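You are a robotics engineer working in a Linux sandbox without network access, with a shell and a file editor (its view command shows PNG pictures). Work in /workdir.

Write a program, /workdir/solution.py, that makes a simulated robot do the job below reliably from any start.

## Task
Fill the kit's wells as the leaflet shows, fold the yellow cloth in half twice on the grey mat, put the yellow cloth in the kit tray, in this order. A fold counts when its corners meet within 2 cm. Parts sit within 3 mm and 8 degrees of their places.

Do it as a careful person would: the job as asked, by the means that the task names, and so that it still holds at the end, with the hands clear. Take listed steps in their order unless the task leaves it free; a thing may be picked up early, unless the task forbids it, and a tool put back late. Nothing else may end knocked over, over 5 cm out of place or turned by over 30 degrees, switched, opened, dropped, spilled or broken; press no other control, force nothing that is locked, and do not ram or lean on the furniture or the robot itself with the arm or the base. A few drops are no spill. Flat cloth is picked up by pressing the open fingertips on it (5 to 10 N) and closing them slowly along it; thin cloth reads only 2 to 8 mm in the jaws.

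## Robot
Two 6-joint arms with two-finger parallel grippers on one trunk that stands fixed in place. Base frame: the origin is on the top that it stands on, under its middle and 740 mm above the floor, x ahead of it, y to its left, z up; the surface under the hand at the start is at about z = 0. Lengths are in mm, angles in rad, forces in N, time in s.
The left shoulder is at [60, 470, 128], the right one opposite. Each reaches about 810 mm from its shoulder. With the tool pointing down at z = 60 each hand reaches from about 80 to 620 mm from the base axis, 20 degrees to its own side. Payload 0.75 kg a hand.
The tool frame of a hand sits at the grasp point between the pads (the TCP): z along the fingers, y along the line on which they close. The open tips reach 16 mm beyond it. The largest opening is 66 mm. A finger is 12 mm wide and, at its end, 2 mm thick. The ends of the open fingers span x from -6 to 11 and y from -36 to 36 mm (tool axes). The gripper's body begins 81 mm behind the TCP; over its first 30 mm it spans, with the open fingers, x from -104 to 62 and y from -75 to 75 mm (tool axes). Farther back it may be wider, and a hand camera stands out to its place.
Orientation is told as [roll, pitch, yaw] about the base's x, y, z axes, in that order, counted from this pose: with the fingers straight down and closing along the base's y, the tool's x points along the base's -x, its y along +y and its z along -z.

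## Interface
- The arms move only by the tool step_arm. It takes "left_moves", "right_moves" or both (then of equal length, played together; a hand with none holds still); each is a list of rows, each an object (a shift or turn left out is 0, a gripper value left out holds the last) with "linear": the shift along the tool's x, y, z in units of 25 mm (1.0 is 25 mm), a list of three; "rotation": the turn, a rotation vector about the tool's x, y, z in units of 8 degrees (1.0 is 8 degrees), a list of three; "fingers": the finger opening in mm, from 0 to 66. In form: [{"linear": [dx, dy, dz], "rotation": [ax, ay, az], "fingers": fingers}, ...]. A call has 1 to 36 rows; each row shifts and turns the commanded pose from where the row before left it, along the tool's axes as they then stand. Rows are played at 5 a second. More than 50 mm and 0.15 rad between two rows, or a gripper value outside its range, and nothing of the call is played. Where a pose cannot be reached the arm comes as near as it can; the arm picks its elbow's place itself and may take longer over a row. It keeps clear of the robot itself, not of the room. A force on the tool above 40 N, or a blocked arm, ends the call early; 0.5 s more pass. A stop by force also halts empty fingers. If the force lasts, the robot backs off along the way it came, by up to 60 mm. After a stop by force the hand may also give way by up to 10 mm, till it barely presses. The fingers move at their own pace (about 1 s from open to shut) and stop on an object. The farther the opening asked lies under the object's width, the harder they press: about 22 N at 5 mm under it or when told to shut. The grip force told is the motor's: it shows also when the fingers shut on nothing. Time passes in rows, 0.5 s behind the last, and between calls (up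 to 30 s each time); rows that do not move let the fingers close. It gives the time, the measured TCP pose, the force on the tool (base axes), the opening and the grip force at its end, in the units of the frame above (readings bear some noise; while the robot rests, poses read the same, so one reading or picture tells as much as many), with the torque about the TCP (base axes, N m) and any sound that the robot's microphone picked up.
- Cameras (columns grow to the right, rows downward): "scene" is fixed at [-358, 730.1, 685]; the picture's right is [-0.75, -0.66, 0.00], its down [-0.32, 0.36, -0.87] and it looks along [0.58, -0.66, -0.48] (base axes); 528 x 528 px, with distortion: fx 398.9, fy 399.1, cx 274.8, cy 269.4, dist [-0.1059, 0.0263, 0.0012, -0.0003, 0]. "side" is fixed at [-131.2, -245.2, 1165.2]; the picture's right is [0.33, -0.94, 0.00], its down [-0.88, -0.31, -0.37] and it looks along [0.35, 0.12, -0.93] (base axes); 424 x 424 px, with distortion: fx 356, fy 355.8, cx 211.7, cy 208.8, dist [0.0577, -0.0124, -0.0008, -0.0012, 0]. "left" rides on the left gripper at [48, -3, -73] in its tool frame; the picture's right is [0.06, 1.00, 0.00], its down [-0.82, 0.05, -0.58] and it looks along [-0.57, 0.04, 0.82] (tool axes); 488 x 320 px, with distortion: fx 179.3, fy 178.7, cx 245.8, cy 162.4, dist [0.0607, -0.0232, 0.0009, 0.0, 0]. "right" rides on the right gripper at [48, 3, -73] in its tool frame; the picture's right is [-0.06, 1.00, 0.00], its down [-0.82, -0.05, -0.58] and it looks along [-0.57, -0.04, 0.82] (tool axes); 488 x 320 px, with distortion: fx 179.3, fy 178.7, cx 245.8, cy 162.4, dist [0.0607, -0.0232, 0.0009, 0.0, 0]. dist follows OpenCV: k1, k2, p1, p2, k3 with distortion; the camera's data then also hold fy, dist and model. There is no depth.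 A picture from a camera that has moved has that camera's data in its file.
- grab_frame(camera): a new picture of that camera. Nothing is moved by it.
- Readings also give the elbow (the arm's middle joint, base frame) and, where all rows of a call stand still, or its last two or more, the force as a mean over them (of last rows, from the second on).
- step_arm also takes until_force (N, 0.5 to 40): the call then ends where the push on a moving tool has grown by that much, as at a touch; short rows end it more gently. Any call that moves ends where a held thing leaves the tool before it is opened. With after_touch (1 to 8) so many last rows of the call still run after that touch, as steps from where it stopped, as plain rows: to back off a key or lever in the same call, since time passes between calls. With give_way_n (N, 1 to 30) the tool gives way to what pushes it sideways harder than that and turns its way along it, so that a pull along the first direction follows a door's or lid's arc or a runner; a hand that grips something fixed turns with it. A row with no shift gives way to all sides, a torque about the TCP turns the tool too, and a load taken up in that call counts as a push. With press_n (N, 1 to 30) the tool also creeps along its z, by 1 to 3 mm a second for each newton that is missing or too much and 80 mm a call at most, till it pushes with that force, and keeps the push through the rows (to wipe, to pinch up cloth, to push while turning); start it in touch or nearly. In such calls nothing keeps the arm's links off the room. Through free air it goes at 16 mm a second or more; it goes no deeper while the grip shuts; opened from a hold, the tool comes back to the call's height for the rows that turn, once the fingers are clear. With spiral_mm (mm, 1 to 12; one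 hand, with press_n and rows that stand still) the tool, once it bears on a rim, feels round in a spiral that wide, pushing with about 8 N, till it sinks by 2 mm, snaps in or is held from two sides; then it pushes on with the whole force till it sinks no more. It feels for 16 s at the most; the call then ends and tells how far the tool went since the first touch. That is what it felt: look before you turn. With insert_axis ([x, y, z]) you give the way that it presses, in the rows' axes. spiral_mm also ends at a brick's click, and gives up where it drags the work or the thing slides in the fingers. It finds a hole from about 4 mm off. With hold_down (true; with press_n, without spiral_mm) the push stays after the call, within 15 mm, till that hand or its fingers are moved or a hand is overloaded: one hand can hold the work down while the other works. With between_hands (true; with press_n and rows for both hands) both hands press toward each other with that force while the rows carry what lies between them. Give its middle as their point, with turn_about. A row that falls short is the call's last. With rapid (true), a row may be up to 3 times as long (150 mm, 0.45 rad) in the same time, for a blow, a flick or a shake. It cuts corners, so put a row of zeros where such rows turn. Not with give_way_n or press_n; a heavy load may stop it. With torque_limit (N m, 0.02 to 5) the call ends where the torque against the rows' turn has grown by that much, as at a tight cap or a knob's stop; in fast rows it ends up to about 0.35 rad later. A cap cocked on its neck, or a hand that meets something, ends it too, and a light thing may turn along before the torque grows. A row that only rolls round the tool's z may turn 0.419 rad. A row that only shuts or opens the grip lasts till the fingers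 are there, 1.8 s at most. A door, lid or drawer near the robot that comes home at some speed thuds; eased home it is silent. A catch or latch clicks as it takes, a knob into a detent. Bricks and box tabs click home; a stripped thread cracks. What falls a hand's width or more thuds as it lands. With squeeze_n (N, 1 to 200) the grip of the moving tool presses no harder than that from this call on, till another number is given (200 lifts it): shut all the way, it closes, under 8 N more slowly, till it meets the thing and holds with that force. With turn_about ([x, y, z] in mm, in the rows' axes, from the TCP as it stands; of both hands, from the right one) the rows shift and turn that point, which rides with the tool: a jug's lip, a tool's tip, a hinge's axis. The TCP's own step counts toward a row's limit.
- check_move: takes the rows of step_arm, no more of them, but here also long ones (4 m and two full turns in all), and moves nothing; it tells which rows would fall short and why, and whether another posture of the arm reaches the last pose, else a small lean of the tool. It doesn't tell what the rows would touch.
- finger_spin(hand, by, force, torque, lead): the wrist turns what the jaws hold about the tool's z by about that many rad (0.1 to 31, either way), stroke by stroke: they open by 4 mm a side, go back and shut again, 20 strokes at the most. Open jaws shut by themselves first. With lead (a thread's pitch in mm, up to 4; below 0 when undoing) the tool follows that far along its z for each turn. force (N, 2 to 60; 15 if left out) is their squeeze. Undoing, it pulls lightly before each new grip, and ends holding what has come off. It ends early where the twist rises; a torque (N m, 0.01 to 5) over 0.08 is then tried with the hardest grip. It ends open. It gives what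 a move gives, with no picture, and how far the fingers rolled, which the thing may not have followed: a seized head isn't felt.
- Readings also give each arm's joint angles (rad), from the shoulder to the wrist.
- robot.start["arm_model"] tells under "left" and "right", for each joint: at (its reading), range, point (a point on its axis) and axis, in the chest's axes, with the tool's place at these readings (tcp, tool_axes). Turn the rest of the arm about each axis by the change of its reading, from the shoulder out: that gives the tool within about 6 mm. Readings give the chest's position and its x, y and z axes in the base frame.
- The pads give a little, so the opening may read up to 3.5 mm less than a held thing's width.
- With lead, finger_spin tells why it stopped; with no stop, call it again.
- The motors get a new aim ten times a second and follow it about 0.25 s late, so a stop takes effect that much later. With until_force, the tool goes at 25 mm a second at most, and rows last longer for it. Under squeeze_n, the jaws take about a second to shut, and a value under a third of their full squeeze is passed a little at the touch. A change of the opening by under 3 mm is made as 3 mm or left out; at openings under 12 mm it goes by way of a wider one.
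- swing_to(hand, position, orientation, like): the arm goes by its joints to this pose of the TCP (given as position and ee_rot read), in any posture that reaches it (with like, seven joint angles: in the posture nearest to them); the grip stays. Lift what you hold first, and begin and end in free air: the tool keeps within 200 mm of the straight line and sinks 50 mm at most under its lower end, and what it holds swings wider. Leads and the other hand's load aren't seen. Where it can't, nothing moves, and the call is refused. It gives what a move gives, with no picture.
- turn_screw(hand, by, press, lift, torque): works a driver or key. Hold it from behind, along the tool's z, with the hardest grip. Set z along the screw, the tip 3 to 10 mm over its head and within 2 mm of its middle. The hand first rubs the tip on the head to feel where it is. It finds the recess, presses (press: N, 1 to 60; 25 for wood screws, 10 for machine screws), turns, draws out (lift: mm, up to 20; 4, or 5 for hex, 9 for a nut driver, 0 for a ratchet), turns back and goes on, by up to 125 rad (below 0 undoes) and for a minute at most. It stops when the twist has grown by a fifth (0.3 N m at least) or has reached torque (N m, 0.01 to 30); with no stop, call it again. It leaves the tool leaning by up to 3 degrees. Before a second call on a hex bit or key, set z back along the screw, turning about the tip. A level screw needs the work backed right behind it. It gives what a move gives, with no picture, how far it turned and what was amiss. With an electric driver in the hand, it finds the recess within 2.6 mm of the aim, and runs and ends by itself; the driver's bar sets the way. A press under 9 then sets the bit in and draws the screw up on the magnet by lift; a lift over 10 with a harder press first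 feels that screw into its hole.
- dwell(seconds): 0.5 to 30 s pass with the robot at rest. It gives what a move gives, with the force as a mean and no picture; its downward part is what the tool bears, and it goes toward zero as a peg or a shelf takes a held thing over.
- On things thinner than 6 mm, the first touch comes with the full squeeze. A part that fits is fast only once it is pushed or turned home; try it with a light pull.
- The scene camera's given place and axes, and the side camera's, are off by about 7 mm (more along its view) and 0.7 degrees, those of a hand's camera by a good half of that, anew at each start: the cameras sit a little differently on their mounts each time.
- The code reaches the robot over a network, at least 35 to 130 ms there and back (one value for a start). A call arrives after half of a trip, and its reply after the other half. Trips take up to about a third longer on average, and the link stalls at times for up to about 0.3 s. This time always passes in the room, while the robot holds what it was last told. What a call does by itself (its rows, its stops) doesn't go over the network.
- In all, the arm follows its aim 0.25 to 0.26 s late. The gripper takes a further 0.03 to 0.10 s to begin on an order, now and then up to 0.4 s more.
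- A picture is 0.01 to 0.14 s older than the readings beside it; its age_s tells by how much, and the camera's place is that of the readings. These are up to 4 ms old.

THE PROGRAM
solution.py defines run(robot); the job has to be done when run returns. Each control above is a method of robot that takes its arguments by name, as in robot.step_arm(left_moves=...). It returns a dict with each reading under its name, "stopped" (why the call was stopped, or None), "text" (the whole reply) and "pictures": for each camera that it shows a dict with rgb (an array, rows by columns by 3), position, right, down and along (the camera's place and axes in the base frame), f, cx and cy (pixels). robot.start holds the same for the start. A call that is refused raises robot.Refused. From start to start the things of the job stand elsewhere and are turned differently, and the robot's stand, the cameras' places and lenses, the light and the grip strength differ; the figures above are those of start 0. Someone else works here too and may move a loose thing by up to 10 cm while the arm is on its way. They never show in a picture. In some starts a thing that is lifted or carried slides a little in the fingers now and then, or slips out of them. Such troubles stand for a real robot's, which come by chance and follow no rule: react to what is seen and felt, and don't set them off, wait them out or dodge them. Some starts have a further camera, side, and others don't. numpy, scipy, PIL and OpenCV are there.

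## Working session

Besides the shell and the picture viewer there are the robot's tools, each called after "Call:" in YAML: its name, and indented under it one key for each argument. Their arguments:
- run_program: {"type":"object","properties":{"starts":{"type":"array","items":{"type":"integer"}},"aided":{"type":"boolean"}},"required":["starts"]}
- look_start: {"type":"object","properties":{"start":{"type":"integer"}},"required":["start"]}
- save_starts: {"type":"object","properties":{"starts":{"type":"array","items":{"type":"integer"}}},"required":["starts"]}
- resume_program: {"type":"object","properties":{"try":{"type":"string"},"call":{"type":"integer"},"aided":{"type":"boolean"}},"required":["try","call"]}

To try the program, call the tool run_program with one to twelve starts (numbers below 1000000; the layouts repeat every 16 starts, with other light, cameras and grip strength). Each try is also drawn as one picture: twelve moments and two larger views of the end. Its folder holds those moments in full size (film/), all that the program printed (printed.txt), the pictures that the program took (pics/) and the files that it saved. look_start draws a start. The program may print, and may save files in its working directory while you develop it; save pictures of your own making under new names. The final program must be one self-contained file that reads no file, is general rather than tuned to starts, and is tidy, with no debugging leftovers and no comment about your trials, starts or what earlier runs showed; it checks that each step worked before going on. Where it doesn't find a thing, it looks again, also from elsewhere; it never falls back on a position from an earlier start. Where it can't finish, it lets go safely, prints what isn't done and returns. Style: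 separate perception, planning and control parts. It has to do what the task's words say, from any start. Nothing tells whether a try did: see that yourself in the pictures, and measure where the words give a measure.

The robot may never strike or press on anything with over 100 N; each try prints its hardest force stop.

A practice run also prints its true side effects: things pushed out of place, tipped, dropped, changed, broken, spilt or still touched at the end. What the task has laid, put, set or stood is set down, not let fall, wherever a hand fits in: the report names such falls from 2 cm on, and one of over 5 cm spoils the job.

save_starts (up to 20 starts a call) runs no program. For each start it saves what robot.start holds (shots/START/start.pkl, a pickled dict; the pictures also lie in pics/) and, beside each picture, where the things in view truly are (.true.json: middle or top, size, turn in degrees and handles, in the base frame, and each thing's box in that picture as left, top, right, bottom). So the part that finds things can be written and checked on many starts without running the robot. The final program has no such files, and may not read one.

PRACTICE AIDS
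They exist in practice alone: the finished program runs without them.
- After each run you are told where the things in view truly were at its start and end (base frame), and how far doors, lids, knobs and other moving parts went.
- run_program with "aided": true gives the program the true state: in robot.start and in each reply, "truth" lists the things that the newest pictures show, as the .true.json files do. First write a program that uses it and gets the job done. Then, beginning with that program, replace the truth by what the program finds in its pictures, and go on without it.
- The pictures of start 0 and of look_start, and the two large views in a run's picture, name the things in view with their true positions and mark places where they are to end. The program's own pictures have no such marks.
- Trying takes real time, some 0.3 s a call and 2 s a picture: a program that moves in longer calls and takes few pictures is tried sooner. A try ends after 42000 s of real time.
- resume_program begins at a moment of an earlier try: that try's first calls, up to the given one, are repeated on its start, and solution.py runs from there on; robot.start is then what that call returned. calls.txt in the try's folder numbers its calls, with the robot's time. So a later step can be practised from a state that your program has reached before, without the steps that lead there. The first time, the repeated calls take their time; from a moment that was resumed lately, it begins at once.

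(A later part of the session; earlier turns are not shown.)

```bash
cd /workdir && cat src/60_control.py src/80_job.py src/82_kit.py
```

```text
# ======================================================================================
# Control: moving the hands
# ======================================================================================

ROW_SHIFT, ROW_TURN, MOST_ROWS = 25.0, 8 * DEG, 36
OTHER = {"left": "right", "right": "left"}


class Hand:
    """One arm as it is driven: where it is, and what it has been told.

    The joints stop short of their aim by their friction and hang below it by the arm's weight, so
    the pose that is commanded leads the wanted one by both.
    """

    PLAY = np.array([4.5, 8, 8, 0.5, 1, 5]) * 1e-3
    GIVE = np.array([0, 2.2, 3.2, 13, 13, 0]) * 1e-6

    def __init__(self, name, start):
        self.name = name
        self.arm = Arm(start["arm_model"][name], np.array(start["chest position"]))
        self.take(start)
        self.arm.mount = self.read.inverse() * View(start["pictures"][name]).read_pose
        self.command = self.read
        self.lead, self.bias = np.zeros(6), np.zeros(6)
        self.aim, self.push = self.joints, 0.0

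    def take(self, reply):
        roll, pitch, yaw = reply[self.name + "_ee_rot"]
        self.read = tool_pose(reply[self.name + "_position"], yaw, pitch, roll)
        self.joints = self.arm.read_joints(self.read)
        self.gap = reply[self.name + "_finger_gap"]
        self.force = np.array(reply[self.name + "_wrist_force"])

    @property
    def pose(self):
        """Where the tool truly is."""
        return self.arm.true_pose(self.joints)

    @property
    def goal(self):
        """Where the tool was last meant to be."""
        return self.arm.true_pose(self.aim)

    @property
    def surfaces(self):
        return self.arm.surfaces(self.joints, hand_points(self.gap))

    def sag(self, q):
        return np.array([0, 0.002 + 0.018 * self.arm.levers(q)[0], 0.010, 0, 0, 0])

    def give(self, q):
        """How far the joints give way to the force with which the fingertips are to push on the table."""
        if not self.push:
            return 0
        heights = np.array([self.arm.read_pose(q + step)(TIP)[2] for step in 1e-3 * np.eye(6)]) - self.arm.read_pose(q)(TIP)[2]
        return self.GIVE * self.push * heights * 1e3

    def row_to(self, q):
        """The row that brings the joints from their last aim to q, or as far toward it as a row can."""
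        self.lead = np.clip(self.lead + 5 * (q - self.aim), -self.PLAY, self.PLAY)
        self.aim = q
        step = self.command.inverse() * self.arm.read_pose(self.arm.within_reach(q + self.lead + self.bias - self.sag(q) - self.give(q)))
        shift, turn = step.p, rotation_vector(step.R)
        share = 1 / max(norm(shift) / 49.5, norm(turn) / 0.148, 1)
        self.command = self.command * Pose(share * shift, rotation(share * turn))
        return {"linear": (share * shift / ROW_SHIFT).tolist(), "rotation": (share * turn / ROW_TURN).tolist()}

    def restart(self, command):
        """Goes on from where the joints are, the robot's commanded pose being this one."""
        self.command, self.aim = command, self.joints
        self.lead, self.bias = np.zeros(6), np.zeros(6)

    def go_on(self):
        """Goes on after the robot has made the pose in which it rests its commanded one."""
        self.command, self.aim, self.bias = self.read, self.joints, self.sag(self.joints)

    def accept(self):
        """Takes the place where the joints have come to rest as their aim, without moving them."""
        self.bias = self.arm.read_joints(self.command) - self.joints - self.lead + self.sag(self.joints)
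        self.aim = self.joints


class Driver:
    """Plays paths of true tool poses on the robot and takes pictures."""

    def __init__(self, robot):
        self.robot = robot
        self.hands = {name: Hand(name, robot.start) for name in ("left", "right")}
        self.arms = {name: hand.arm for name, hand in self.hands.items()}
        self.fixed_cameras = [name for name in robot.start["pictures"] if name not in self.hands]

    def take(self, reply):
        for hand in self.hands.values():
            hand.take(reply)
        return reply

    def look(self, camera):
        view = View(self.robot.grab_frame(camera=camera)["pictures"][camera])
        if camera in self.hands:
            hand = self.hands[camera]
            view.hand, view.gap = camera, hand.gap
            view.joints = hand.arm.read_joints(view.read_pose * hand.arm.mount.inverse())
            view.pose = hand.arm.true_pose(view.joints) * hand.arm.true_mount()
            view.hide_fingers(hand.arm.true_mount())
            view.hide_small(self.hands[OTHER[camera]].surfaces[0], 16)
        return view

    def synchronise(self, name):
        """Makes the commanded pose known again, by a swing to where the hand is."""
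        hand = self.hands[name]
        hand.restart(hand.arm.read_pose(hand.arm.within_reach(hand.joints - hand.sag(hand.joints))))
        angles = Rotation.from_matrix(hand.command.R @ POINTING_DOWN).as_euler("xyz")
        try:
            self.take(self.robot.swing_to(hand=name, position=hand.command.p.tolist(), orientation=angles.tolist()))
        except self.robot.Refused:
            LOG("refused sync")

    def play(self, paths, gaps=None, **options):
        """Plays lists of joint angles, one for each row, and gives why that was stopped, if it was.

        gaps gives a hand's opening, or a list of openings for the rows.
        """
        count = max(len(path) for path in paths.values())
        for first in range(0, count, MOST_ROWS):
            moves, commanded = {}, {}
            for name, path in paths.items():
                hand, rows = self.hands[name], []
                commanded[name] = [hand.command]
                for index in range(first, min(first + MOST_ROWS, count)):
                    rows.append(hand.row_to(path[min(index, len(path) - 1)]))
                    commanded[name].append(hand.command)
                    if gaps and name in gaps:
                        openings = np.atleast_1d(gaps[name])
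                        rows[-1]["fingers"] = float(np.clip(openings[min(index, len(openings) - 1)], 0, FULL_GAP))
                moves[name + "_moves"] = rows
            reply = self.take(self.robot.step_arm(**moves, **options))
            stopped = reply["stopped"]
            if stopped:
                for name in paths:
                    hand = self.hands[name]
                    if "on the row's line" in stopped:
                        hand.restart(nearest_on_path(commanded[name], hand.read.p))
                    else:
                        hand.go_on()
                return stopped
            short = [name for name in paths if any(key.startswith(name + " hand out of reach") for key in reply)]
            for name in short:
                LOG("SHORT", [v for k, v in reply.items() if "out of reach" in k])
                self.synchronise(name)
            if short:
                return "out of reach"
        return None

    def move(self, routes, speed=200.0, gaps=None, rest=0, **options):
        """Moves hands together along straight lines through poses, and waits rest rows."""
        routes = {name: [self.hands[name].goal] + (route if isinstance(route, list) else [route]) for name, route in routes.items()}
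        paths = joint_paths(self.arms, routes, speed)
        return self.play({name: path + path[-1:] * rest for name, path in paths.items()}, gaps, **options)

    def swing(self, scene, name, pose, gap):
        """Takes a hand that stands free to a pose, keeping clear of all things and of the other arm."""
        hand = self.hands[name]
        rows = free_swing(hand.arm, scene, hand.aim, hand.arm.joints(pose), hand_points(max(gap, hand.gap)), self.hands[OTHER[name]].surfaces)
        return self.play({name: rows}, {name: gap})

    def settle(self, goals, point=TIP, tolerance=0.6, tries=3, upright=0.3):
        """Corrects hands that stand free near their goals till a point of the tool is within tolerance; its height counts by upright."""
        for _ in range(tries):
            off = {}
            for name, goal in goals.items():
                self.hands[name].accept()
                miss = self.hands[name].pose(point) - goal(point)
                if norm(miss * [1, 1, upright]) > tolerance:
                    off[name] = goal if upright else goal.shifted(np.clip(miss[2], -3, 3) * Z)
            if not off:
                return
            self.move(off, speed=20)

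    def grip(self, gaps, **options):
        """Opens or shuts fingers where the hands stand."""
        self.take(self.robot.step_arm(**{name + "_moves": [{"fingers": float(gap)}] for name, gap in gaps.items()}, **options))

    def shut_slowly(self, names):
        """Shuts hands in small steps where they stand."""
        first = max(self.hands[name].gap for name in names)
        rows = [{"fingers": float(gap)} for gap in np.r_[np.linspace(first, 13, 2 + int(first / 7))[1:], 0]]
        if self.take(self.robot.step_arm(**{name + "_moves": rows for name in names}))["stopped"]:
            for name in names:
                self.hands[name].go_on()
            self.slide_fingers(dict.fromkeys(names, 0), 0)

    def slide_fingers(self, sides, gap, **options):
        """Opens or shuts hands slowly, moving each so that its finger on one side (1 or -1, along y) stays put, or rises to keep the other up."""
        hands = {name: self.hands[name] for name in sides}
        starts = {name: (hand.goal, hand.gap) for name, hand in hands.items()}

        def pose_at(name, opening):
            start, first = starts[name]
            shift = sides[name] * (first - opening) / 2 * start.R[:, 1]
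            return start.shifted(shift + max(-2 * shift[2], 0) * (opening > first) * Z)

        for _ in range(4):
            ends = {name: np.maximum([hand.gap, gap], 13) for name, hand in hands.items()}
            count = 2 + int(max(np.ptp(pair) for pair in ends.values()) / 5.5)
            openings = {name: np.r_[np.linspace(*ends[name], count)[int(hand.gap > 13):], gap, gap] for name, hand in hands.items()}
            paths = {name: [hand.arm.joints(pose_at(name, opening)) for opening in openings[name]] for name, hand in hands.items()}
            if not self.play(paths, openings, **options):
                return

    def press(self, names, force):
        """Pushes fingertips that have just been set on the table down with a force."""
        for name in names:
            hand = self.hands[name]
            hand.aim, hand.push = hand.arm.joints(hand.goal.shifted(np.clip(hand.pose(TIP)[2] - 1, 0, 3) * Z)), force
        self.play({name: [self.hands[name].aim] * 2 for name in names})

    def relax(self):
        for hand in self.hands.values():
            hand.push = 0.0


class Worker:
    """Moves one hand about among the things on the table."""

    def __init__(self, driver, scene, name):
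        self.driver, self.scene, self.name = driver, scene, name
        self.hand = driver.hands[name]
        self.load = np.zeros((0, 3))

    def move(self, route, gap=None, **options):
        return self.driver.move({self.name: route}, gaps=None if gap is None else {self.name: gap}, **options)

    def travel(self, goal, gap=None, without=()):
        """Brings the hand over all things to the goal, or as near above it as there is room."""
        body = np.r_[hand_points(gap or self.hand.gap), hand_points(self.hand.gap), self.load]
        route = route_over(self.hand.arm, self.scene, self.hand.goal, goal, body, 14, without)
        if route[0].p[2] > self.hand.goal.p[2] + 3:
            self.move(route[0], speed=120)
        return self.move(route[1:], gap)

    def look_round(self, spots, gap=None, without=()):
        """Views of these spots of the table, each from two sides and from above all parts."""
        views = []
        for spot in spots:
            for pose in lookouts(self.hand.arm, spot):
                self.travel(pose, gap, without)
                views.append(self.driver.look(self.name))
        return views


# ======================================================================================
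# The job
# ======================================================================================

# Poses from which the hands look the table over, high above all on it: x, y, z, yaw and pitch in degrees.
SURVEY = [{"left": (270, 300, 300, -30, 10), "right": (230, -270, 300, 0, 15)},
          {"left": (340, 330, 240, 10, 20), "right": (330, -400, 250, -10, 20)},
          {"left": (290, 260, 190, -50, -10), "right": (330, -330, 200, 55, 10)},
          {"left": (240, 230, 260, -90, 5), "right": (230, -290, 165, 90, 5)},
          {"left": (250, 240, 170, -150, 10), "right": (250, -170, 165, 115, 15)},
          {"left": (290, 200, 190, -115, -15), "right": (270, -100, 230, 60, 10)},
          {"left": (280, 70, 170, -95, -10), "right": (230, -230, 165, 30, 15)},
          {"left": (170, 70, 200, -60, -5), "right": (190, -300, 190, -15, -15)}]


def survey(driver):
    """Looks the table over with both hands and calibrates them; gives the scene and the views."""
    for name in driver.hands:
        driver.synchronise(name)
    driver.move({name: Pose(at_height(hand.pose.p - 30 * X, max(hand.pose.p[2], 280)), hand.pose.R) for name, hand in driver.hands.items()},
                gaps=dict.fromkeys(driver.hands, FULL_GAP))
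    views, mounts = [], {name: [] for name in driver.hands}
    for stop in SURVEY:
        driver.move({name: tool_pose(spot[:3], spot[3] * DEG, spot[4] * DEG) for name, spot in stop.items()}, rest=1)
        for name in stop:
            views.append(driver.look(name))
            mounts[name].append(driver.hands[name].read.inverse() * views[-1].read_pose)
    for name, arm in driver.arms.items():
        arm.mount = Pose(np.mean([m.p for m in mounts[name]], 0), Rotation.from_matrix([m.R for m in mounts[name]]).mean().as_matrix())
    for view in views:
        arm = driver.arms[view.hand]
        view.joints = arm.read_joints(view.read_pose * arm.mount.inverse())
    return calibrate(driver.arms, views), views


# ======================================================================================
# The job: filling the wells
# ======================================================================================

class Kit(Worker):
    """Puts the parts into their wells with the right hand."""

    def __init__(self, driver, scene):
        super().__init__(driver, scene, "right")

    def fill(self, part):
        for _ in range(6):
            grasp, seat = plan_transfer(self.hand.arm, self.scene, part)
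            hold = self.pick(part, grasp)
            if hold and self.insert(part, hold, self.scene.tray.inverse() * seat):
                return
            self.find_again(part)
        raise Unfinished(f"the {part.name} is not in its well")

    def find_again(self, part):
        """Looks for a part near where it was, then all over the table."""
        self.load = np.zeros((0, 3))
        last = self.scene.parts.pop(part).p
        self.move(Pose(at_height(self.hand.goal.p, max(self.hand.goal.p[2], 140)), self.hand.goal.R), speed=120)
        views = []
        for spots in ([last], SEARCH_SPOTS[:2], SEARCH_SPOTS[2:]):
            views += self.look_round(spots, FULL_GAP)
            pose = search_part(views, part, self.scene)
            LOG("again", part.name, pose and pose.p)
            if pose:
                self.scene.parts[part] = pose
                return
        raise Unfinished(f"the {part.name} can't be found")

    def aim_at(self, part, grasp):
        """Looks at the part, and gives the grasp moved to where it stands; None if it is gone."""
        pose = fit_resting_part([self.driver.look("right")], part, self.scene.parts[part])
        if pose is None:
            return None
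        shift, self.scene.parts[part] = pose.p - self.scene.parts[part].p, pose
        LOG("aim", part.name, shift)
        return grasp.shifted(shift)

    def pick(self, part, grasp):
        """Grasps a standing part; gives its pose in the tool frame, or None."""
        self.travel(grasp.shifted((part.height - part.grip_height + 20) * Z), open_gap(part))
        grasp = self.aim_at(part, grasp)
        if grasp is None:
            return None
        self.driver.settle({"right": grasp.shifted((self.hand.goal.p[2] - grasp.p[2]) * Z)}, tolerance=2.5)
        if self.move(grasp, speed=70):
            return None
        grasp = self.aim_at(part, grasp)
        if grasp is None:
            return None
        self.driver.settle({"right": grasp}, tolerance=1.1)
        hold = self.hand.pose.inverse() * placed(*self.scene.parts[part].p[:2], grasp.facing)
        self.driver.grip({"right": 0})
        LOG("gripped", self.hand.gap, hold(part.grip_height * Z))
        if abs(self.hand.gap + 3 - 2 * part.radius_at(part.grip_height)) > 9:
            self.driver.grip({"right": open_gap(part)})
            return None
        return hold.shifted(-hold(part.grip_height * Z)[1] * Y)

    def insert(self, part, hold, seat):
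        """Carries the held part to its seat, given in the tray's frame, and lets go there; tells if it is in."""
        driver, scene, hand = self.driver, self.scene, self.hand
        above = seat.shifted((FOAM_TOP + 13 - TRAY_FLOOR) * Z)
        lookout = above.shifted(-66 * X * (part.mark == "black"))
        self.load = hold(part.rings(np.linspace(0, part.height, 6)))
        route = lowest_route(hand.arm, scene, hand.goal.shifted(8 * Z), scene.tray * above * hold.inverse(),
                             np.r_[hand_points(hand.gap), self.load], 10, [part])
        self.move(route[0], speed=60) or self.move(route[1:] + [scene.tray * lookout * hold.inverse()], speed=130)
        for attempt in range(8):
            scene.parts[part] = hand.pose * hold
            hold = hand.gap > 1.5 and self.line_up(part, hold, above)
            if not hold:
                return False
            self.lower(scene.tray * seat * hold.inverse())
            foot = (scene.tray * seat).inverse()((hand.pose * hold).p)
            LOG("down", foot, hand.force, hand.gap)
            if foot[2] < 6:
                break
            self.move([scene.tray * pose * hold.inverse() for pose in (above, lookout)], speed=40)
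        else:
            raise Unfinished("jam")
        driver.grip({"right": release_gap(part)})
        self.load = np.zeros((0, 3))
        scene.parts[part] = scene.tray * seat
        self.move(hand.goal.shifted((part.height - part.grip_height + 22) * Z), speed=100)
        return True

    def line_up(self, part, hold, above):
        """Measures the held part and the tray, and sets the part's foot over its well; gives how it is held."""
        view = self.driver.look("right")
        seen = fit_held_part(view, part, self.hand.pose, hold)
        if seen is None:
            return None
        LOG("held", seen.p - hold.p, rotation_vector(seen.R @ hold.R.T) / DEG, self.hand.gap)
        hold = seen
        for other, pose in {**self.scene.parts, part: self.hand.pose * hold}.items():
            view.hide(pose(other.rings(other.heights)))
        tray = fit_tray(view, self.scene.tray)
        if tray is None:
            raise Unfinished("no tray")
        LOG("tray", tray.p - self.scene.tray.p)
        self.scene.tray = tray
        goal = tray * above * hold.inverse()
        if norm(goal.p - self.hand.pose.p) > 4:
            self.move(goal, speed=70)
        self.driver.settle({"right": goal}, hold.p, 1.2, 2)
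        LOG("lined", self.hand.pose(hold.p) - goal(hold.p))
        return hold

    def lower(self, seated):
        """Lowers the held part into its well, in steps that are each aimed anew till it is at the rim."""
        rim = FOAM_TOP - TRAY_FLOOR
        for height in (rim + 8, rim + 4):
            self.hand.accept()
            self.move(seated.shifted(height * Z), speed=20)
            LOG("step", self.hand.pose(TIP) - seated(TIP))
        self.hand.accept()
        self.move([seated.shifted((rim + 1) * Z), seated.shifted(-6 * Z)], speed=22, until_force=5)
```

```bash
cd /workdir && cat src/45_find_cloth.py src/40_find_parts.py src/20_parts.py
```

```text
# ======================================================================================
# Perception: the cloth
# ======================================================================================

@dataclass(eq=False)
class Corner:
    """A corner of the cloth's outline: its tip, the way into it, how much it looks like one of the cloth's own, and its place on the outline."""
    tip: np.ndarray
    inward: np.ndarray
    merit: float
    place: int


class Outline:
    """The outline of the cloth within a square round a spot, each place as the views from most nearly above show it."""

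    def __init__(self, views, scene, spot, half, cell, height=1.5):
        self.origin, count = at_height(spot, height) - [half, half, 0], int(2 * half / cell)
        axis = (np.arange(count) + 0.5) * cell - 0.5
        points = self.origin + np.stack(np.meshgrid(axis, axis, [0]), -1)[:, :, 0]
        values, weights = [], []
        for view in views:
            pixels, sight = view.project(points).astype(np.float32), points - view.pose.p
            values.append(cv2.remap(view.yellowness, pixels, None, cv2.INTER_LINEAR))
            weights.append(view.lookup(view.hidden, pixels)[1] * (300 * sight[..., 2] / norm(sight) ** 2) ** 16)
        best = np.max(weights, 0)
        value = np.average(values, 0, np.array(weights) + 1e-30)
        value[(best == 0) | (abs(scene.leaflet.inverse()(points)) < LEAFLET_HALF + 9 * Z).all(-1)] = 0
        size = (int(count * cell),) * 2
        self.unseen = cv2.copyMakeBorder(cv2.resize(np.uint8(best == 0), size)[1:-1, 1:-1], 1, 1, 1, 1, cv2.BORDER_CONSTANT, value=1)
        sheen = (value > 0.18) & (abs(scene.mat.inverse()(points)) < MAT_HALF + [-8, -8, 99]).all(-1)
        value = np.maximum(value, 0.6 * cv2.erode(np.uint8(sheen), np.ones((3, 3)), iterations=int(4 / cell)))
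        mask = np.uint8(cv2.resize(value.astype(np.float32), size, interpolation=cv2.INTER_CUBIC) > 0.45)
        contours = cv2.findContours(mask, cv2.RETR_EXTERNAL, cv2.CHAIN_APPROX_NONE)[0]
        contour = max(contours, key=cv2.contourArea, default=np.zeros((1, 1, 2), np.int32))
        self.area = cv2.contourArea(contour)
        self.mask = cv2.drawContours(np.zeros_like(mask), [contour], 0, 1, -1)
        self.centre = self.origin * [1, 1, 0] + np.r_[np.argwhere(self.mask).mean(0)[::-1], 0]
        self.points = self.origin * [1, 1, 0] + self.evened(contour[::-1, 0])
        self.sure = self.at(cv2.dilate(self.unseen, np.ones((7, 7))), self.points) == 0

    @staticmethod
    def evened(contour):
        """Points 1 mm apart on a closed line of cells."""
        line = gaussian_filter1d(contour.astype(float), 1, axis=0, mode="wrap")
        line = np.r_[line, line[:1]]
        run = np.r_[0, np.cumsum(norm(np.diff(line, axis=0)))]
        steps = np.arange(0, max(run[-1], 1))
        return np.c_[np.interp(steps, run, line[:, 0]), np.interp(steps, run, line[:, 1]), 0 * steps]

    def at(self, image, points):
        cells = np.clip(np.rint(points - self.origin).astype(int), 0, len(image) - 1)
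        return image[cells[..., 1], cells[..., 0]]

    def along(self, place, steps):
        return self.points[(place + np.asarray(steps)) % len(self.points)]

    def corners(self):
        """The outline's outward corners, anticlockwise: the sharp ones, and those whose tip is tucked in."""
        places, found = np.arange(len(self.points)), []
        for step, corner_at in ((12, self.sharp_corner), (40, self.blunt_corner)):
            ahead, behind = (unit(self.along(places, sign * step) - self.points) for sign in (1, -1))
            opening = np.arctan2(np.cross(ahead, behind)[:, 2], (ahead * behind).sum(1)) % (2 * np.pi)
            sharpest = (opening == minimum_filter1d(opening, 7 + 2 * step, mode="wrap")) & (opening < 150 * DEG)
            found += map(corner_at, np.flatnonzero(sharpest & minimum_filter1d(self.sure, 31, mode="wrap")))
        kept = []
        for corner in sorted(found, key=lambda corner: -corner.merit):
            if all(norm(self.points[corner.place] - self.points[other.place]) > 28 for other in kept):
                kept.append(corner)
        return sorted(kept, key=lambda corner: corner.place)

    def outer_corners(self):
        """The four corners that lie farthest out along the diagonals, anticlockwise from the near right one; the cloth's own go first."""
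        ways = heading((np.arange(4) - 1.5) * np.pi / 2)
        corners = self.corners() + [self.sharp_corner(place) for place in (self.points @ ways.T).argmax(0)]
        return [max(corners, key=lambda corner: corner.tip @ way + 50 * corner.merit) for way in ways]

    def arms_at(self, place, first, last):
        """The outline's two stretches on either side of a place: their middles and ways, the angle between them and how crooked they are."""
        arms = np.array([self.along(place, sign * np.arange(first, last)) for sign in (1, -1)])
        half = (last - first) // 2
        middles, ways = arms.mean(1), unit(arms[:, half:].mean(1) - arms[:, :half].mean(1))
        angle = np.arctan2(np.cross(*ways)[2], ways[0] @ ways[1]) % (2 * np.pi)
        return middles, ways, angle, abs(np.cross(arms - middles[:, None], ways[:, None])[..., 2]).mean()

    def sharp_corner(self, place):
        middles, ways, angle, crooked = self.arms_at(place, 4, 27)
        blunt = abs(np.cross(self.points[place] - middles, ways)[:, 2]).mean()
        merit = np.exp(-((angle - 88 * DEG) / (30 * DEG)) ** 2 - (crooked / 0.8) ** 2 - (blunt / 3.5) ** 2)
        return Corner(self.points[place], unit(ways.sum(0)), merit, place)

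    def blunt_corner(self, place):
        middles, ways, angle, crooked = self.arms_at(place, 30, 90)
        if abs(angle - 88 * DEG) > 45 * DEG:
            return self.sharp_corner(place)
        tip = middles[0] + ways[0] * np.cross(middles[1] - middles[0], ways[1])[2] / np.sin(angle)
        merit = 0.6 * np.exp(-((angle - 85 * DEG) / (30 * DEG)) ** 2 - (crooked / 2) ** 2 - (norm(self.points - tip).min() / 25) ** 2)
        return Corner(tip, unit(ways.sum(0)), merit, place) if merit > 0.1 else self.sharp_corner(place)

    def edge(self, first, second):
        """The outline from one corner on to another."""
        return np.r_[[first.tip], self.along(first.place, np.arange(30, (second.place - first.place) % len(self.points) - 29)), [second.tip]]

    def foothold(self, tip, inner, gap):
        """The place nearest to a corner at which both fingertips, open by gap along inner, stand on the cloth; None if there is none."""
        axes = np.array([inner, np.cross(Z, inner)])
        steps = grid(np.arange(10, 75, 1.5), np.arange(-54, 55, 1.5))
        feet = np.r_[[(-gap / 2 - 7, 0)], grid([-gap / 2, gap / 2], [-13, 13])] @ axes
        steps = steps[self.at(self.mask, tip + steps[:, None] @ axes + feet).all(1)]
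        return tip + steps[(abs(steps) @ [2.5, 1]).argmin()] @ axes if len(steps) else None

    def side_line(self, start, end):
        """The straight line, in homogeneous form, that fits the outline between two of its corners."""
        x, y, _ = placed(*start[:2], bearing(end - start)).inverse()(self.points).T
        near = self.points[(abs(y) < 25) & (x > 15) & (x < norm(end - start) - 15)]
        along_x, along_y, x, y = cv2.fitLine(np.float32(np.r_[near, [start, end]][:, :2]), cv2.DIST_HUBER, 0, 0.01, 0.001).ravel().astype(float)
        return np.cross([x, y, 1], [along_x, along_y, 0])

    def quad(self, way):
        """The points in which the lines of the four sides meet, anticlockwise, the first side running most nearly in this way."""
        turn = cv2.minAreaRect(self.points[:, :2].astype(np.float32))[2] * DEG
        tips = self.points[(self.points @ heading(turn + (np.arange(4) + 0.5) * np.pi / 2).T).argmax(0)]
        lines = np.array([self.side_line(*ends) for ends in zip(tips, np.roll(tips, -1, 0))])
        meets = np.cross(np.roll(lines, 1, 0), lines)
        tips = np.nan_to_num(meets / (meets[:, 2:] + 1e-9)) * [1, 1, 0]
        return np.roll(tips, -(unit(np.roll(tips, -1, 0) - tips) @ way).argmax(), 0)

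    def shape(self, way, depth=np.inf):
        """The lengths of the quad's sides, how far its first and last corner are from square, and how far the outline strays from it within a depth of these."""
        tips = self.quad(way)
        sides = np.roll(tips, -1, 0) - tips
        beyond = np.cross(self.points[:, None] - tips, unit(sides))[..., 2]
        stray = abs(beyond.max(1))[-beyond[:, 3] < depth].max(initial=0)
        return norm(sides), np.arcsin(abs(unit(sides[[0, 2]]) @ unit(sides[3])).max()), stray

    def is_flat(self):
        sides, skew, stray = self.shape(X)
        return sides.min() > 286 and sides.max() < 312 and skew < 3.5 * DEG and stray < 10.5

    def has_moved(self, view):
        """Whether a view shows bare table well inside the outline."""
        inside = np.argwhere(cv2.erode(self.mask, np.ones((21, 21)))[::4, ::4])[:, ::-1] * 4
        values, seen = view.lookup(view.yellowness, view.project(self.origin + np.c_[inside, np.zeros(len(inside))]))
        LOG("bare", seen.sum(), (values[seen] < 0.12).sum())
        return (values[seen] < 0.12).sum() > 25 + 0.03 * seen.sum()


# ======================================================================================
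# Perception: the kit's parts
# ======================================================================================

def part_edges(part, eye):
    """The outline and the rims of a part that show from a point in its frame."""
    heights, radii = np.r_[0, part.heights, part.height], np.r_[0, part.radii, 0]
    colours = ["foot"] + [ring[2] for ring in part.profile[1:]] + ["top"]
    normals = unit(np.c_[np.diff(heights), -np.diff(radii)])
    facing, distance, edges = bearing(eye), max(norm(eye[:2]), 1e-6), []
    needed = radii[:-1] * normals[:, 0] + (heights[:-1] - eye[2]) * normals[:, 1]
    angles = (np.arange(24) + 0.5) * np.pi / 12
    in_front = distance * normals[:, :1] * np.cos(angles) > needed[:, None]
    for band in range(1, len(normals)):
        z, radius, (out, up) = heights[band], radii[band], normals[band]
        marked = radius > 8 and colours[band - 1] != colours[band]
        ring = Edge.circle(z * Z, radius, facing + angles[(in_front[band - 1] != in_front[band]) | (marked & in_front[band])])
        middle = normals[band - 1] + normals[band]
        edges.append(Edge(ring.points, ring.along, middle[0] * ring.outward + middle[1] * Z))
        length = heights[band + 1] - z
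        if length > 7 and abs(needed[band]) < distance * out:
            for side in heading(facing + np.array([1, -1]) * np.arccos(needed[band] / (distance * out))):
                foot, head = radius * side + z * Z, radii[band + 1] * side + heights[band + 1] * Z
                edges.append(Edge.line(foot + 2 * unit(head - foot), head - 2 * unit(head - foot), out * side + up * Z, int(1 + length / 5)))
    edge = Edge.joined(edges)
    shown = part.is_clear(edge.points, eye, np.arange(1.0, 110, 2), -0.3)
    return Edge(edge.points[shown], edge.along[shown], edge.outward[shown])


def part_sighter(part):
    return lambda view, camera, reach: sight(view, camera, part_edges(part, camera.p), view.rgb, reach, 14)


def part_template(part, eye):
    """The coloured spots of a part that show from a point in its frame, and spots just beside them."""
    heights = np.arange(3, part.height - 2, 4)
    top = np.r_[[part.height * Z], part.rings([part.height], 8, -0.4 * part.radii[-1])]
    template = []
    for colour in sorted({ring[2] for ring in part.profile} & set(COLOURS)):
        own = [z for z in heights if part.colour_at(z) == colour]
        on = np.r_[part.rings(own), top[:len(top) * (part.colour_at(part.height) == colour)]]
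        beside = np.r_[part.rings(own[::2], 16, 4), part.rings([max(own) + 2], 16, 4)]
        template += [(colour, on[part.is_clear(on, eye, np.arange(4.0, 110, 3), 1.2)]),
                     ("not " + colour, beside[part.is_clear(beside, eye, np.arange(-110.0, 110, 3), 2)])]
    return template


def part_likeness(views, part, poses):
    """For each of some poses close together, how well the views agree with it; about 1 for each view that does."""
    origins, turns = np.array([pose.p for pose in poses]), np.array([pose.R.T for pose in poses])
    total = 0
    for view in views:
        template = [entry for entry in part_template(part, poses[len(poses) // 2].inverse()(view.pose.p)) if len(entry[1])]
        for colour, points in template:
            weight = 1 if colour.endswith(part.mark) else 0.3
            total = total + weight * (0.35 if colour.startswith("not") else 0.65) / len(points) * likeness(
                view, [(colour, points)], lambda points: points @ turns + origins[:, None])
    return total


def shows_colours(views, part, pose):
    """The share of the part's coloured spots in sight that have their colour, and the count of those in sight."""
    agree = []
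    for view in views:
        for colour, points in part_template(part, pose.inverse()(view.pose.p))[::2]:
            values, seen = view.lookup(view.colour(colour), view.project(pose(points)))
            agree.extend(values[seen] > 0)
    return np.sum(agree) / max(len(agree), 1), len(agree)


def fit_part(views, part, place, spread, axes):
    """The pose place(x) of a part by its edges, from x = 0 or from where on a grid its colours fit; None if not there."""
    options = grid(*axes)
    scores = part_likeness(views, part, [place(x) for x in options]) - 0.01 * norm(options / spread)
    fits = []
    for start, weight in ((0, 1.15), (options[scores.argmax()], 1)):
        pose, agreeing = track(views, part_sighter(part), lambda x: place(start + x), spread, (5, 3, 2))
        share, count = shows_colours(views, part, pose)
        if agreeing >= 15 and count >= 5 and share > 0.55:
            fits.append((weight * agreeing * share, pose))
    return max(fits, key=lambda fit: fit[0])[1] if fits else None


def fit_resting_part(views, part, pose, reach=12):
    shifts = np.arange(-reach, reach + 1, 2.0)
    return fit_part(views, part, on_table(pose), [6, 6, 0.01], (shifts, shifts, [0]))


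def fit_held_part(view, part, tool, hold):
    """The pose of a part in the tool frame; it may have slid in the fingers or swung about them."""
    def place(x):
        return tool * Pose(PAD).nudged(np.r_[x, 0]) * Pose(-PAD) * hold

    view = copy.copy(view)
    view.hide_fingers(tool.inverse() * view.pose, 2, PAD[0])
    pose = fit_part([view], part, place, [1.5, 1, 2, 0.02, 0.05],
                    (np.arange(-6, 7, 2), [-1.5, 0, 1.5], np.arange(-6, 19, 3), [0], np.arange(-18, 19, 3) * DEG))
    return pose and tool.inverse() * pose


def search_part(views, part, scene):
    """Looks for a standing part all over the table; None if it isn't found."""
    heights = [z for z in np.arange(part.height - 1, 8, -6) if part.colour_at(z) == part.mark][:5]
    template = [(part.mark, np.r_[np.outer(heights, Z), part.rings(heights[:1], 4, -0.5 * part.radius_at(heights[0]))]),
                ("not " + part.mark, part.rings(heights[-1:], 6, 16))]
    places = grid(np.arange(20, 640, 6), np.arange(-620, 400, 6), [0])
    places = places[needed_lift(scene, places[:, None] + 6 * Z, 5, without=PARTS) <= 0]
    scores = likeness_on_table(views, template, places)
    for _ in range(4):
        best = places[scores.argmax()]
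        guess = placed(*best)
        near = sorted((view for view in views if shows_colours([view], part, guess)[1] >= 5), key=lambda view: norm(view.pose.p - guess.p))
        pose = near and fit_resting_part(near[:5], part, guess, reach=8)
        if pose:
            return pose
        scores[norm(places - best) < 30] = -np.inf
    return None


@dataclass(eq=False)
class Part:
    """A round part of the kit and its well.

    The profile runs from the foot up: height, radius, and the colour of the band below that height.
    The mark is the colour by which the part is found.
    """
    name: str
    well_y: float
    well_radius: float
    grip_height: float
    mark: str
    profile: list

    def __post_init__(self):
        self.heights, self.radii = np.array([ring[:2] for ring in self.profile], float).T
        self.height, self.radius = self.heights[-1], self.radii.max()
        self.well = Pose([WELLS_X, self.well_y, TRAY_FLOOR])

    def radius_at(self, z):
        return np.interp(z, self.heights, self.radii, left=0, right=0)

    def colour_at(self, z):
        return self.profile[np.clip(np.searchsorted(self.heights, z), 1, len(self.profile) - 1)][2]

    def rings(self, heights, spokes=12, beyond=0.0):
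        """Points round the part at these heights, on its surface or so far beyond it."""
        z, angle = grid(heights, np.arange(spokes) * 2 * np.pi / spokes).T
        return (self.radius_at(z)[:, None] + beyond) * heading(angle) + z[:, None] * Z

    def is_clear(self, points, eye, reaches, room):
        """Whether the line from each point toward the eye stays that much outside the part at these reaches."""
        line = points[:, None] + unit(eye - points)[:, None] * reaches[:, None]
        inside = (line[..., 2] > 0) & (line[..., 2] < self.height)
        return ~(inside & (norm(line[..., :2]) < self.radius_at(line[..., 2]) + room)).any(1)


# In the order of the leaflet's steps.
PARTS = [
    Part("swab tube", -57.6, 13.73, 62, "purple",
         [(0, 12.1, "pale"), (1, 13.1, "pale"), (71.7, 13.1, "pale"), (83.5, 13.1, "purple")]),
    Part("air blower", -9.6, 19.85, 38, "black",
         [(0, 16.1, "black"), (3.5, 17, "black"), (7.5, 17.9, "black"), (12.3, 18.7, "black"), (18, 19.1, "black"),
          (23.6, 19.2, "black"), (29.3, 18.8, "black"), (35, 18, "black"), (40.7, 16.6, "black"), (45.4, 15, "black"),
          (50.2, 12.7, "black"), (54, 10.1, "black"), (57.8, 6.1, "black"), (65.5, 6.1, "steel"), (69.5, 3, "steel"),
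          (97.3, 1.5, "steel")]),
    Part("dust brush", -99.4, 11.16, 41, "red",
         [(0, 9, "red"), (1, 10, "red"), (37.6, 10, "red"), (50.4, 9.5, "steel"), (69, 11.7, "black")]),
    Part("spray bottle", 98.6, 17.28, 52, "green",
         [(0, 15.6, "pale"), (1, 16.6, "pale"), (65.3, 16.6, "pale"), (76.7, 10.5, "pale"), (99.5, 10.5, "green")]),
    Part("putty jar", 45.4, 22.95, 37, "orange",
         [(0, 21, "rust"), (1, 22, "rust"), (8.6, 22, "rust"), (30, 22, "pale"), (44.7, 22, "orange")]),
]
```

```bash
cd /workdir && cat exps/034.py; echo ------; cat exps/035.py; echo ------; cat dev/cl.py dev/harness.py dev/mock.py dev/dry.py dev/ed.py dev/build.py
```

```text
import sys; sys.path.insert(0,'/workdir/dev')
from cl import *
def body(r,first=parts_first):
    d,scene,views=first(r)
    c=Cloth(d,scene,views); look=c.look; del views
    def capped(*a,**kw):
        look(*a,**kw)
        if r.time>CAP and r.stage=='open': raise TimeUp
    c.look=capped
    try:
        c.look(c.outline.centre,130)
        for trial in range(3):
            r.stage='open'; sw=c.flatten()
            if not sw: continue
            r.say('FLAT'); r.stage='fold1'
            if not c.lay(sw,'fold1',True,c.grips.pinch,1.0,6): c.look(c.outline.centre,150); continue
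            c.look_behind(sw); measures(r,c,'RESULT1',laid_of(sw))
            r.stage='fold2'
            for _ in range(2):
                sw=plan_second_fold(c.arms,scene,c.outline)
                if c.lay(sw,'fold2',False,c.grips.pinch,1.0,P_.press2): break
                c.look(c.outline.centre,90)
            else: return
            c.look_behind(sw); measures(r,c,'RESULT2',laid_of(sw))
            if apart(r)[-1]>60: return
            r.stage='stow'
            for deeper in (0,8):
                sw=plan_stow(c.arms,scene,c.outline,deeper)
                if c.lay(sw,'stow',True,c.grips.clasp,7 if deeper else 0): break
                c.look(c.outline.centre,90)
            else: return
            c.look_behind(sw); measures(r,c,'RESULT3',laid_of(sw)); return
    except TimeUp: r.say('time up')
CAP=520
run=harnessed(body)
------
import sys; sys.path.insert(0,'/workdir/dev')
from cl import *
VAR=dict(A=(12,20,8,0),B=(18,20,8,0),C=(12,0,14,0),D=(9,20,8,1),E=(6,20,8,0))
def spans(r,T):
    C=r.off(r.corners()); B=[i for i in range(4) if i not in T]
    return round(norm(C[T[0]]-C[T[1]])),round(norm(C[B[0]]-C[B[1]]))
def trial(r,c,sw,T,v,tag):
    """pinch, lift a little, look; True if the lower layer came along"""
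    d,g=c.driver,c.grips; force,_,_,lead=VAR[v]
    for name in sorted(sw,reverse=True): d.swing(c.scene,name,sw[name].poses[0].shifted(60*Z),sw[name].gap)
    d.look('scene'); s0=spans(r,T)
    for part in ([{'right':sw['right']},{'left':sw['left']}] if lead else [sw]):
        g.pinch(part,1.0,force); f=[(n[0],round(d.hands[n].force[2]),d.hands[n].gap) for n in part]; d.relax(); d.look('scene'); s1=spans(r,T)
        if lead and 'right' in part: r.say('lead',s1)
    d.move({n:s.poses[0].shifted(13*Z) for n,s in sw.items()},speed=40,rest=1)
    P.SNAP('peek '+tag,None,('left',)); s2=spans(r,T)
    r.say('TRIAL',tag,v,'spans',s0,s1,s2,f,'lifted',[(n[0],round(h.pose(TIP)[2],1),h.gap) for n,h in d.hands.items()])
    return (s2[1]-s2[0])-(s0[1]-s0[0])<16
def undo(r,c,sw,T):
    d=c.driver
    d.move({n:s.poses[0] for n,s in sw.items()},speed=30); d.press(sw,6)
    d.slide_fingers(dict.fromkeys(sw,0),52); d.relax(); c.grips.lift(sw); d.look('scene'); r.say('undone',spans(r,T),ints(apart(r)))
def bench(r,c,T):
    scene=c.scene; tips=c.outline.quad(gate_of(scene).R[:,0]); line0,half=line_across(*(tips[[0,3]]+tips[[1,2]])/2)
    def frame():
        C=r.off(r.corners()); C=C[np.argsort(line0.inverse()(C)[:,0])]; a,b=C[:2].mean(0),C[2:].mean(0); return placed(*(a+b)[:2]/2,bearing(b-a)),norm(b-a)
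    f0,_=frame()
    for k,row in enumerate((3,-4,6,-7)):
        v='ABCE'[(START+k)%4] if k else 'AD'[START%2]; _,lean,inset,_=VAR[v]; f,span=frame(); line=f*f0.inverse()*line0*Pose(row*span/20*X)
        stops={n:[Stop(line([0,y,z]),-line.R[:,0],slant=0) for z in (0,12)] for n,y in (('right',half-14),('left',inset-half-1))}
        if lean:
            for s in stops['left']: s.outward=-np.sin(lean*DEG)*line.R[:,1]
        sw=plan_sweeps(c.arms,scene,stops if not k else {'left':stops['left']},44,20)
        if k: c.grips.park('right')
        if not sw: r.say('no plan',row,v); continue
        trial(r,c,sw,T,v,f'row{row}'); undo(r,c,sw,T)
        if apart(r)[1]>22: r.say('spoilt'); break
def body(r,first=parts_first):
    d,scene,views=first(r)
    c=Cloth(d,scene,views); look=c.look; del views
    def capped(*a,**kw):
        look(*a,**kw)
        if r.time>CAP and r.stage=='open': raise TimeUp
    c.look=capped
    try:
        c.look(c.outline.centre,130)
        for _ in range(3):
            r.stage='open'; sw=c.flatten()
            if not sw: continue
            r.say('FLAT'); r.stage='fold1'; T=list(np.argsort(r.corners()[:,0])[:2])
            if not c.lay(sw,'fold1',True,c.grips.pinch,1.0,8): c.look(c.outline.centre,150); continue
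            c.look_behind(sw); measures(r,c,'RESULT1',laid_of(sw))
            r.stage='fold2'; spot=c.outline.centre
            if apart(r)[1]>22: return
            if START%3:
                bench(r,c,T); c.look(spot,90); measures(r,c,'RESULT1b',laid_of(sw))
            for v in ('AADB'[START%4],'A','B'):
                sw=plan_second_fold(c.arms,scene,c.outline)
                if not sw: return
                if trial(r,c,sw,T,v,'row0'): break
                undo(r,c,sw,T); c.look(spot,90)
            else: return
            g=c.grips; g.carry(sw,1,-4,speed=100); P.SNAP('fold2 hang',placed(0,0,0),()); g.carry(sw,-4,speed=100); g.land(sw); P.SNAP('fold2 land',placed(0,0,0),()); g.let_go(sw,False)
            c.look_behind(sw); measures(r,c,'RESULT2',laid_of(sw))
            if apart(r)[-1]>60 or START%3: return
            r.stage='stow'
            for deeper in (0,8):
                sw=plan_stow(c.arms,scene,c.outline,deeper)
                if c.lay(sw,'stow',True,c.grips.clasp,7 if deeper else 0): break
                c.look(c.outline.centre,90)
            else: return
            c.look_behind(sw); measures(r,c,'RESULT3',laid_of(sw)); return
    except TimeUp: r.say('time up')
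CAP=420
run=harnessed(body)
------
"""cloth experiment helpers"""
import os,re,pickle
from harness import *
from prog import *
START=int(re.search(r'start(\d+)',os.getcwd()).group(1)) if 'start' in os.getcwd() else 0
def ints(a): return np.round(a).astype(int).tolist()
def truth(r,d,tag=None):
    d.look('scene'); C=r.off(r.corners()); t=r.truth['yellow cloth']
    if tag: r.say(tag,ints(C),'sides',ints(norm(C-np.roll(C,1,0))),t['lies_open'],t['top_z'])
    return C
def hooks(r,d):
    r.keep.update(looks=[],snaps=[]); r.stage='heap'
    def which(c):
        dist=norm((r.off(r.corners())-c.tip)[:,:2]); return f'c{dist.argmin()}@{dist.min():.0f} m{c.merit:.2f}'
    def looked(c,n):
        idx=[i for i,x in enumerate(r.calls) if x['name']=='grab_frame'][-n]; C=r.off(r.corners()); t=r.truth['yellow cloth']; s,sk,st=c.outline.shape(X)
        r.keep['looks'].append((r.stage,idx,len(r.calls))); D=norm(C[:,None]-C)[np.triu_indices(4,1)]
        r.say('LOOK',r.stage,n,ints(C),ints(np.sort(D)),t['lies_open'],t['top_z'],'| seen',round(c.outline.area/900),ints(s),round(sk/DEG),round(st),'MB',__import__('resource').getrusage(0).ru_maxrss//1024)
    def snap(tag,frame=None,names=('left','right')):
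        n0=len(r.calls); [d.look(n) for n in names or (('left','right') if tag in('fold2 hang','fold2 pinch') else ())+('scene',)]; r.keep['snaps'].append((tag,n0,len(r.calls)))
        if frame: r.say(tag,ints(frame.inverse()(r.off(r.corners()))),[ints(frame.inverse()(h.pose(TIP))) for h in d.hands.values()],[h.gap for h in d.hands.values()])
    P.WHICH,P.LOOKED,P.SNAP=which,looked,snap
def parts_first(r):
    d=Driver(r); scene,views=survey(d)
    tc=r.truth['kit tray']['centre']; r.off=scene.tray*placed(tc[0],tc[1],0).inverse()
    r.keep.update(arms=d.arms,scene=scene,off=r.off); say=P.LOG; P.LOG=lambda *a: r.say(*a) if a[0] in('again','SHORT') else None
    for part in PARTS: scene.parts[part]=search_part(views,part,scene) or Pose(r.off(at_height(r.truth[part.name]['centre'],0)))
    d.move({'left':PARKS['left']})
    k=Kit(d,scene)
    try:
        for part in PARTS: k.fill(part)
    except Unfinished as e: r.say('PARTS FAILED',e); d.grip({'right':66}); k.load=np.zeros((0,3)); k.move(k.hand.goal.shifted(120*Z))
    k.travel(PARKS['right'],66); P.LOG=say; hooks(r,d)
    return d,scene,views
def resumed(r,run):
    from an import load
    L=load(run); k=L['keep']
    class R: start=L['calls'][0]['reply']
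    d=Driver(R()); d.robot=r
    for n,h in d.hands.items(): h.arm=d.arms[n]=k['arms'][n]
    d.take(r.dwell(seconds=.5))
    for n in d.hands: d.synchronise(n)
    r.off=k['off']; r.keep.update(arms=d.arms,scene=k['scene'],off=r.off); r.keep['first']=L['calls'][0]; hooks(r,d)
    return d,k['scene'],[d.look('left')]
def apart(r):
    C=r.corners(); return np.sort(norm(C[:,None]-C)[np.triu_indices(4,1)])
class TimeUp(BaseException): pass
def stack(r,tag,frame=None):
    C=r.off(r.corners()); r.say(tag,ints(apart(r)),ints((C-C.mean(0)*[1,1,0])),'flat',round(max(norm((C[:,None]-C)[...,:2]).ravel())))
    return apart(r)[-1]
def measures(r,c,tag,laid):
    s,sk,st=c.outline.shape(laid.R[:,0]); q=c.outline.quad(laid.R[:,0]); C=laid.inverse()(r.off(r.corners()))
    r.say(tag,'pairs',ints(apart(r)),'C',ints(C),'sides',np.round(s,1).tolist(),round(sk/DEG,1),round(st,1),'quad',ints(laid.inverse()(q)[:,:2]))
def laid_of(sw):
    end,way=(np.mean([s.poses[i](TIP) for s in sw.values()],0) for i in (-1,-2)); return placed(*end[:2],bearing(end-way))
import sys,pickle,time,traceback,shutil
sys.path.insert(0,'/workdir/dev')
import numpy as np
import prog as P
np.set_printoptions(precision=1,suppress=True,linewidth=200)
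class Proxy:
    """records every call; keeps the truth; say() writes to log.txt"""
    def __init__(s,robot):
        s._r=robot; s.start=robot.start; s.Refused=robot.Refused; s.calls=[]; s.truth={}; s.t0=time.time(); s.time=0; s.f=open('log.txt','w'); s.keep={}; s.n=0; s.dump=open('log.pkl','wb')
        s._note('start',{},robot.start); shutil.copy('/workdir/dev/prog.py','prog_used.py')
    def _note(s,name,kw,r):
        for t in r.get('truth',[]) or []:
            if 'centre' in t and not(t['name']=='leaflet' and t['centre'][1]>500): s.truth[t['name']]=t
        s.time=r.get('time',s.time); s.last=r
        pickle.dump(dict(name=name,kw=kw,reply=dict(r),truth=dict(s.truth),time=s.time),s.dump); s.calls.append(dict(name=name))
    def __getattr__(s,name):
        if name.startswith('_'): raise AttributeError(name)
        def call(**kw):
            r=getattr(s._r,name)(**kw); s.n+=1; s._note(name,kw,r)
            if r.get('stopped') and 'until_force' not in kw: s.say('STOP',r['stopped'][:150])
            return r
        return call
    def say(s,*a): print(f'[{s.n} {s.time:.0f}s]',*a,file=s.f,flush=True)
    def corners(s): return np.array(s.truth['yellow cloth']['own_corners'])
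    def save(s): pickle.dump(dict(keep=s.keep),s.dump); s.dump.flush(); s.say('real',round(time.time()-s.t0))
def harnessed(body):
    def run(robot):
        r=Proxy(robot); P.LOG=r.say; P.ROBOT=r
        try: body(r)
        except BaseException: r.say(traceback.format_exc()); print(traceback.format_exc().splitlines()[-1][:80])
        finally: r.save()
    return run
"""kinematic stand-in for the robot, to find exceptions without a sim"""
import sys,pickle,copy; sys.path.insert(0,'/workdir/dev')
import numpy as np
import prog as P
from prog import *
class Mock:
    class Refused(Exception): pass
    def __init__(s,start):
        s.start=start; s.t=0; s.pose={}; s.gap={}; s.mount={}
        for n in ('left','right'):
            r,p,y=start[n+'_ee_rot']; s.pose[n]=tool_pose(start[n+'_position'],y,p,r); s.gap[n]=66.; s.mount[n]=s.pose[n].inverse()*View(start['pictures'][n]).read_pose
    def reply(s):
        d=dict(time=s.t,stopped=None,text='')
        for n,p in s.pose.items():
            d.update({n+'_position':p.p.tolist(),n+'_ee_rot':Rotation.from_matrix(p.R@POINTING_DOWN).as_euler('xyz').tolist(),n+'_finger_gap':max(s.gap[n],5.),n+'_wrist_force':[0,0,0]})
        return d
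    def step_arm(s,**kw):
        for n in s.pose:
            rows=kw.get(n+'_moves',[]); assert len(rows)<=36
            for row in rows:
                l,a=np.array(row.get('linear',[0,0,0.]))*25,np.array(row.get('rotation',[0,0,0.]))*8*DEG; assert norm(l)<=50 and norm(a)<=.15
                s.pose[n]=s.pose[n]*Pose(l,rotation(a)); s.gap[n]=row.get('fingers',s.gap[n])
        s.t+=.5+.2*max(len(kw.get(n+'_moves',[])) for n in s.pose); return s.reply()
    def swing_to(s,hand,position,orientation): s.pose[hand]=tool_pose(position,*orientation[::-1]); return s.reply()
    def dwell(s,seconds): return s.reply()
    def grab_frame(s,camera):
        pic=dict(s.start['pictures'][camera])
        if camera in s.pose:
            c=s.pose[camera]*s.mount[camera]; pic.update(position=c.p.tolist(),right=c.R[:,0].tolist(),down=c.R[:,1].tolist(),along=c.R[:,2].tolist())
        return dict(s.reply(),pictures={camera:pic})
def outline_of(pose,hx,hy):
    o=Outline.__new__(Outline); o.origin=at_height(pose.p,1.5)-[400,400,0]; tips=pose([[-hx,-hy,0],[hx,-hy,0],[hx,hy,0],[-hx,hy,0]])
    o.mask=cv2.fillPoly(np.zeros((800,800),np.uint8),[np.int32(np.rint((tips-o.origin)[:,:2]))],1); c=cv2.findContours(o.mask,cv2.RETR_EXTERNAL,cv2.CHAIN_APPROX_NONE)[0][0]
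    o.area=cv2.contourArea(c); o.centre=pose.p; o.points=o.origin*[1,1,0]+o.evened(c[::-1,0]); o.sure=np.ones(len(o.points),bool); o.has_moved=lambda v: False
    return o
import sys; sys.path.insert(0,'/workdir/dev')
from mock import *
import time
np.set_printoptions(precision=1,suppress=True,linewidth=200)
P.LOG=lambda *a: a[0] in ('touch','pinched','landed','slid') or print('   ',*[str(x).replace('array','') for x in a])
S=pickle.load(open('/workdir/dev/scenes.pkl','rb'))
for k in map(int,sys.argv[1:]):
    arms,sc=S[k]; sc.parts={p:sc.tray*p.well for p in PARTS}; m=Mock(pickle.load(open(f'/workdir/shots/{k}/start.pkl','rb'))); d=Driver(m); t=time.time()
    for n,h in d.hands.items(): h.arm=d.arms[n]=arms[n]
    d.move(PARKS); c=Cloth(d,sc,[d.look('left')]); nxt=[]
    def look(spot,spread,name='left'):
        c.grips.park(OTHER[name])
        for pose in cloth_lookouts(c.arms[name],spot,spread): d.swing(sc,name,pose,66)
        c.outline=nxt.pop(0)
    c.look=look; sq=c.square; flat=outline_of(sq*Pose([-25,-20,0])*placed(0,0,.3),148,148)
    c.outline=outline_of(sq*Pose([-75,-70,0]),70,70); nxt+=[outline_of(sq*Pose([0,50,0]),140,110),outline_of(sq*Pose([-15,0,0]),125,148),outline_of(sq*Pose([-15,30,0]),130,148),flat]
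    sw=c.flatten(); print(k,'flat',m.t,len(nxt)); nxt.clear()
    def laid_of(sw):
        end,way=(np.mean([s.poses[i](TIP) for s in sw.values()],0) for i in (-1,-2)); return placed(*end[:2],bearing(end-way))
    laid=laid_of(sw); nxt.append(outline_of(laid*Pose(-54*X),74,148)); print(c.lay(sw,'f1',True,c.grips.pinch,1.0,6)); c.look_behind(sw)
    sw=plan_second_fold(c.arms,sc,c.outline); laid=laid_of(sw); nxt.append(outline_of(laid*Pose(-60*X),70,74)); print(c.lay(sw,'f2',False,c.grips.pinch,1.0,6)); c.look_behind(sw)
    sw=plan_stow(c.arms,sc,c.outline); nxt.append(c.outline); print(c.lay(sw,'st',True,c.grips.clasp)); c.look_behind(sw); print(m.t,time.time()-t)
def sub(f,a,b):
    f='/workdir/src/'+f if '/' not in f else f
    s=open(f).read(); assert s.count(a)==1,(f,a,s.count(a)); open(f,'w').write(s.replace(a,b))
def block(f,start,end,new):
    f='/workdir/src/'+f if '/' not in f else f
    s=open(f).read(); a=s.index(start); b=s.index(end,a+1) if end else len(s); open(f,'w').write(s[:a]+new+s[b:])
import glob
open('/workdir/dev/prog.py','w').write(''.join(open(f).read() for f in sorted(glob.glob('/workdir/src/*.py')))+'\n\ndef LOG(*a): pass\nSNAP=LOOKED=WHICH=LOG\n')
```

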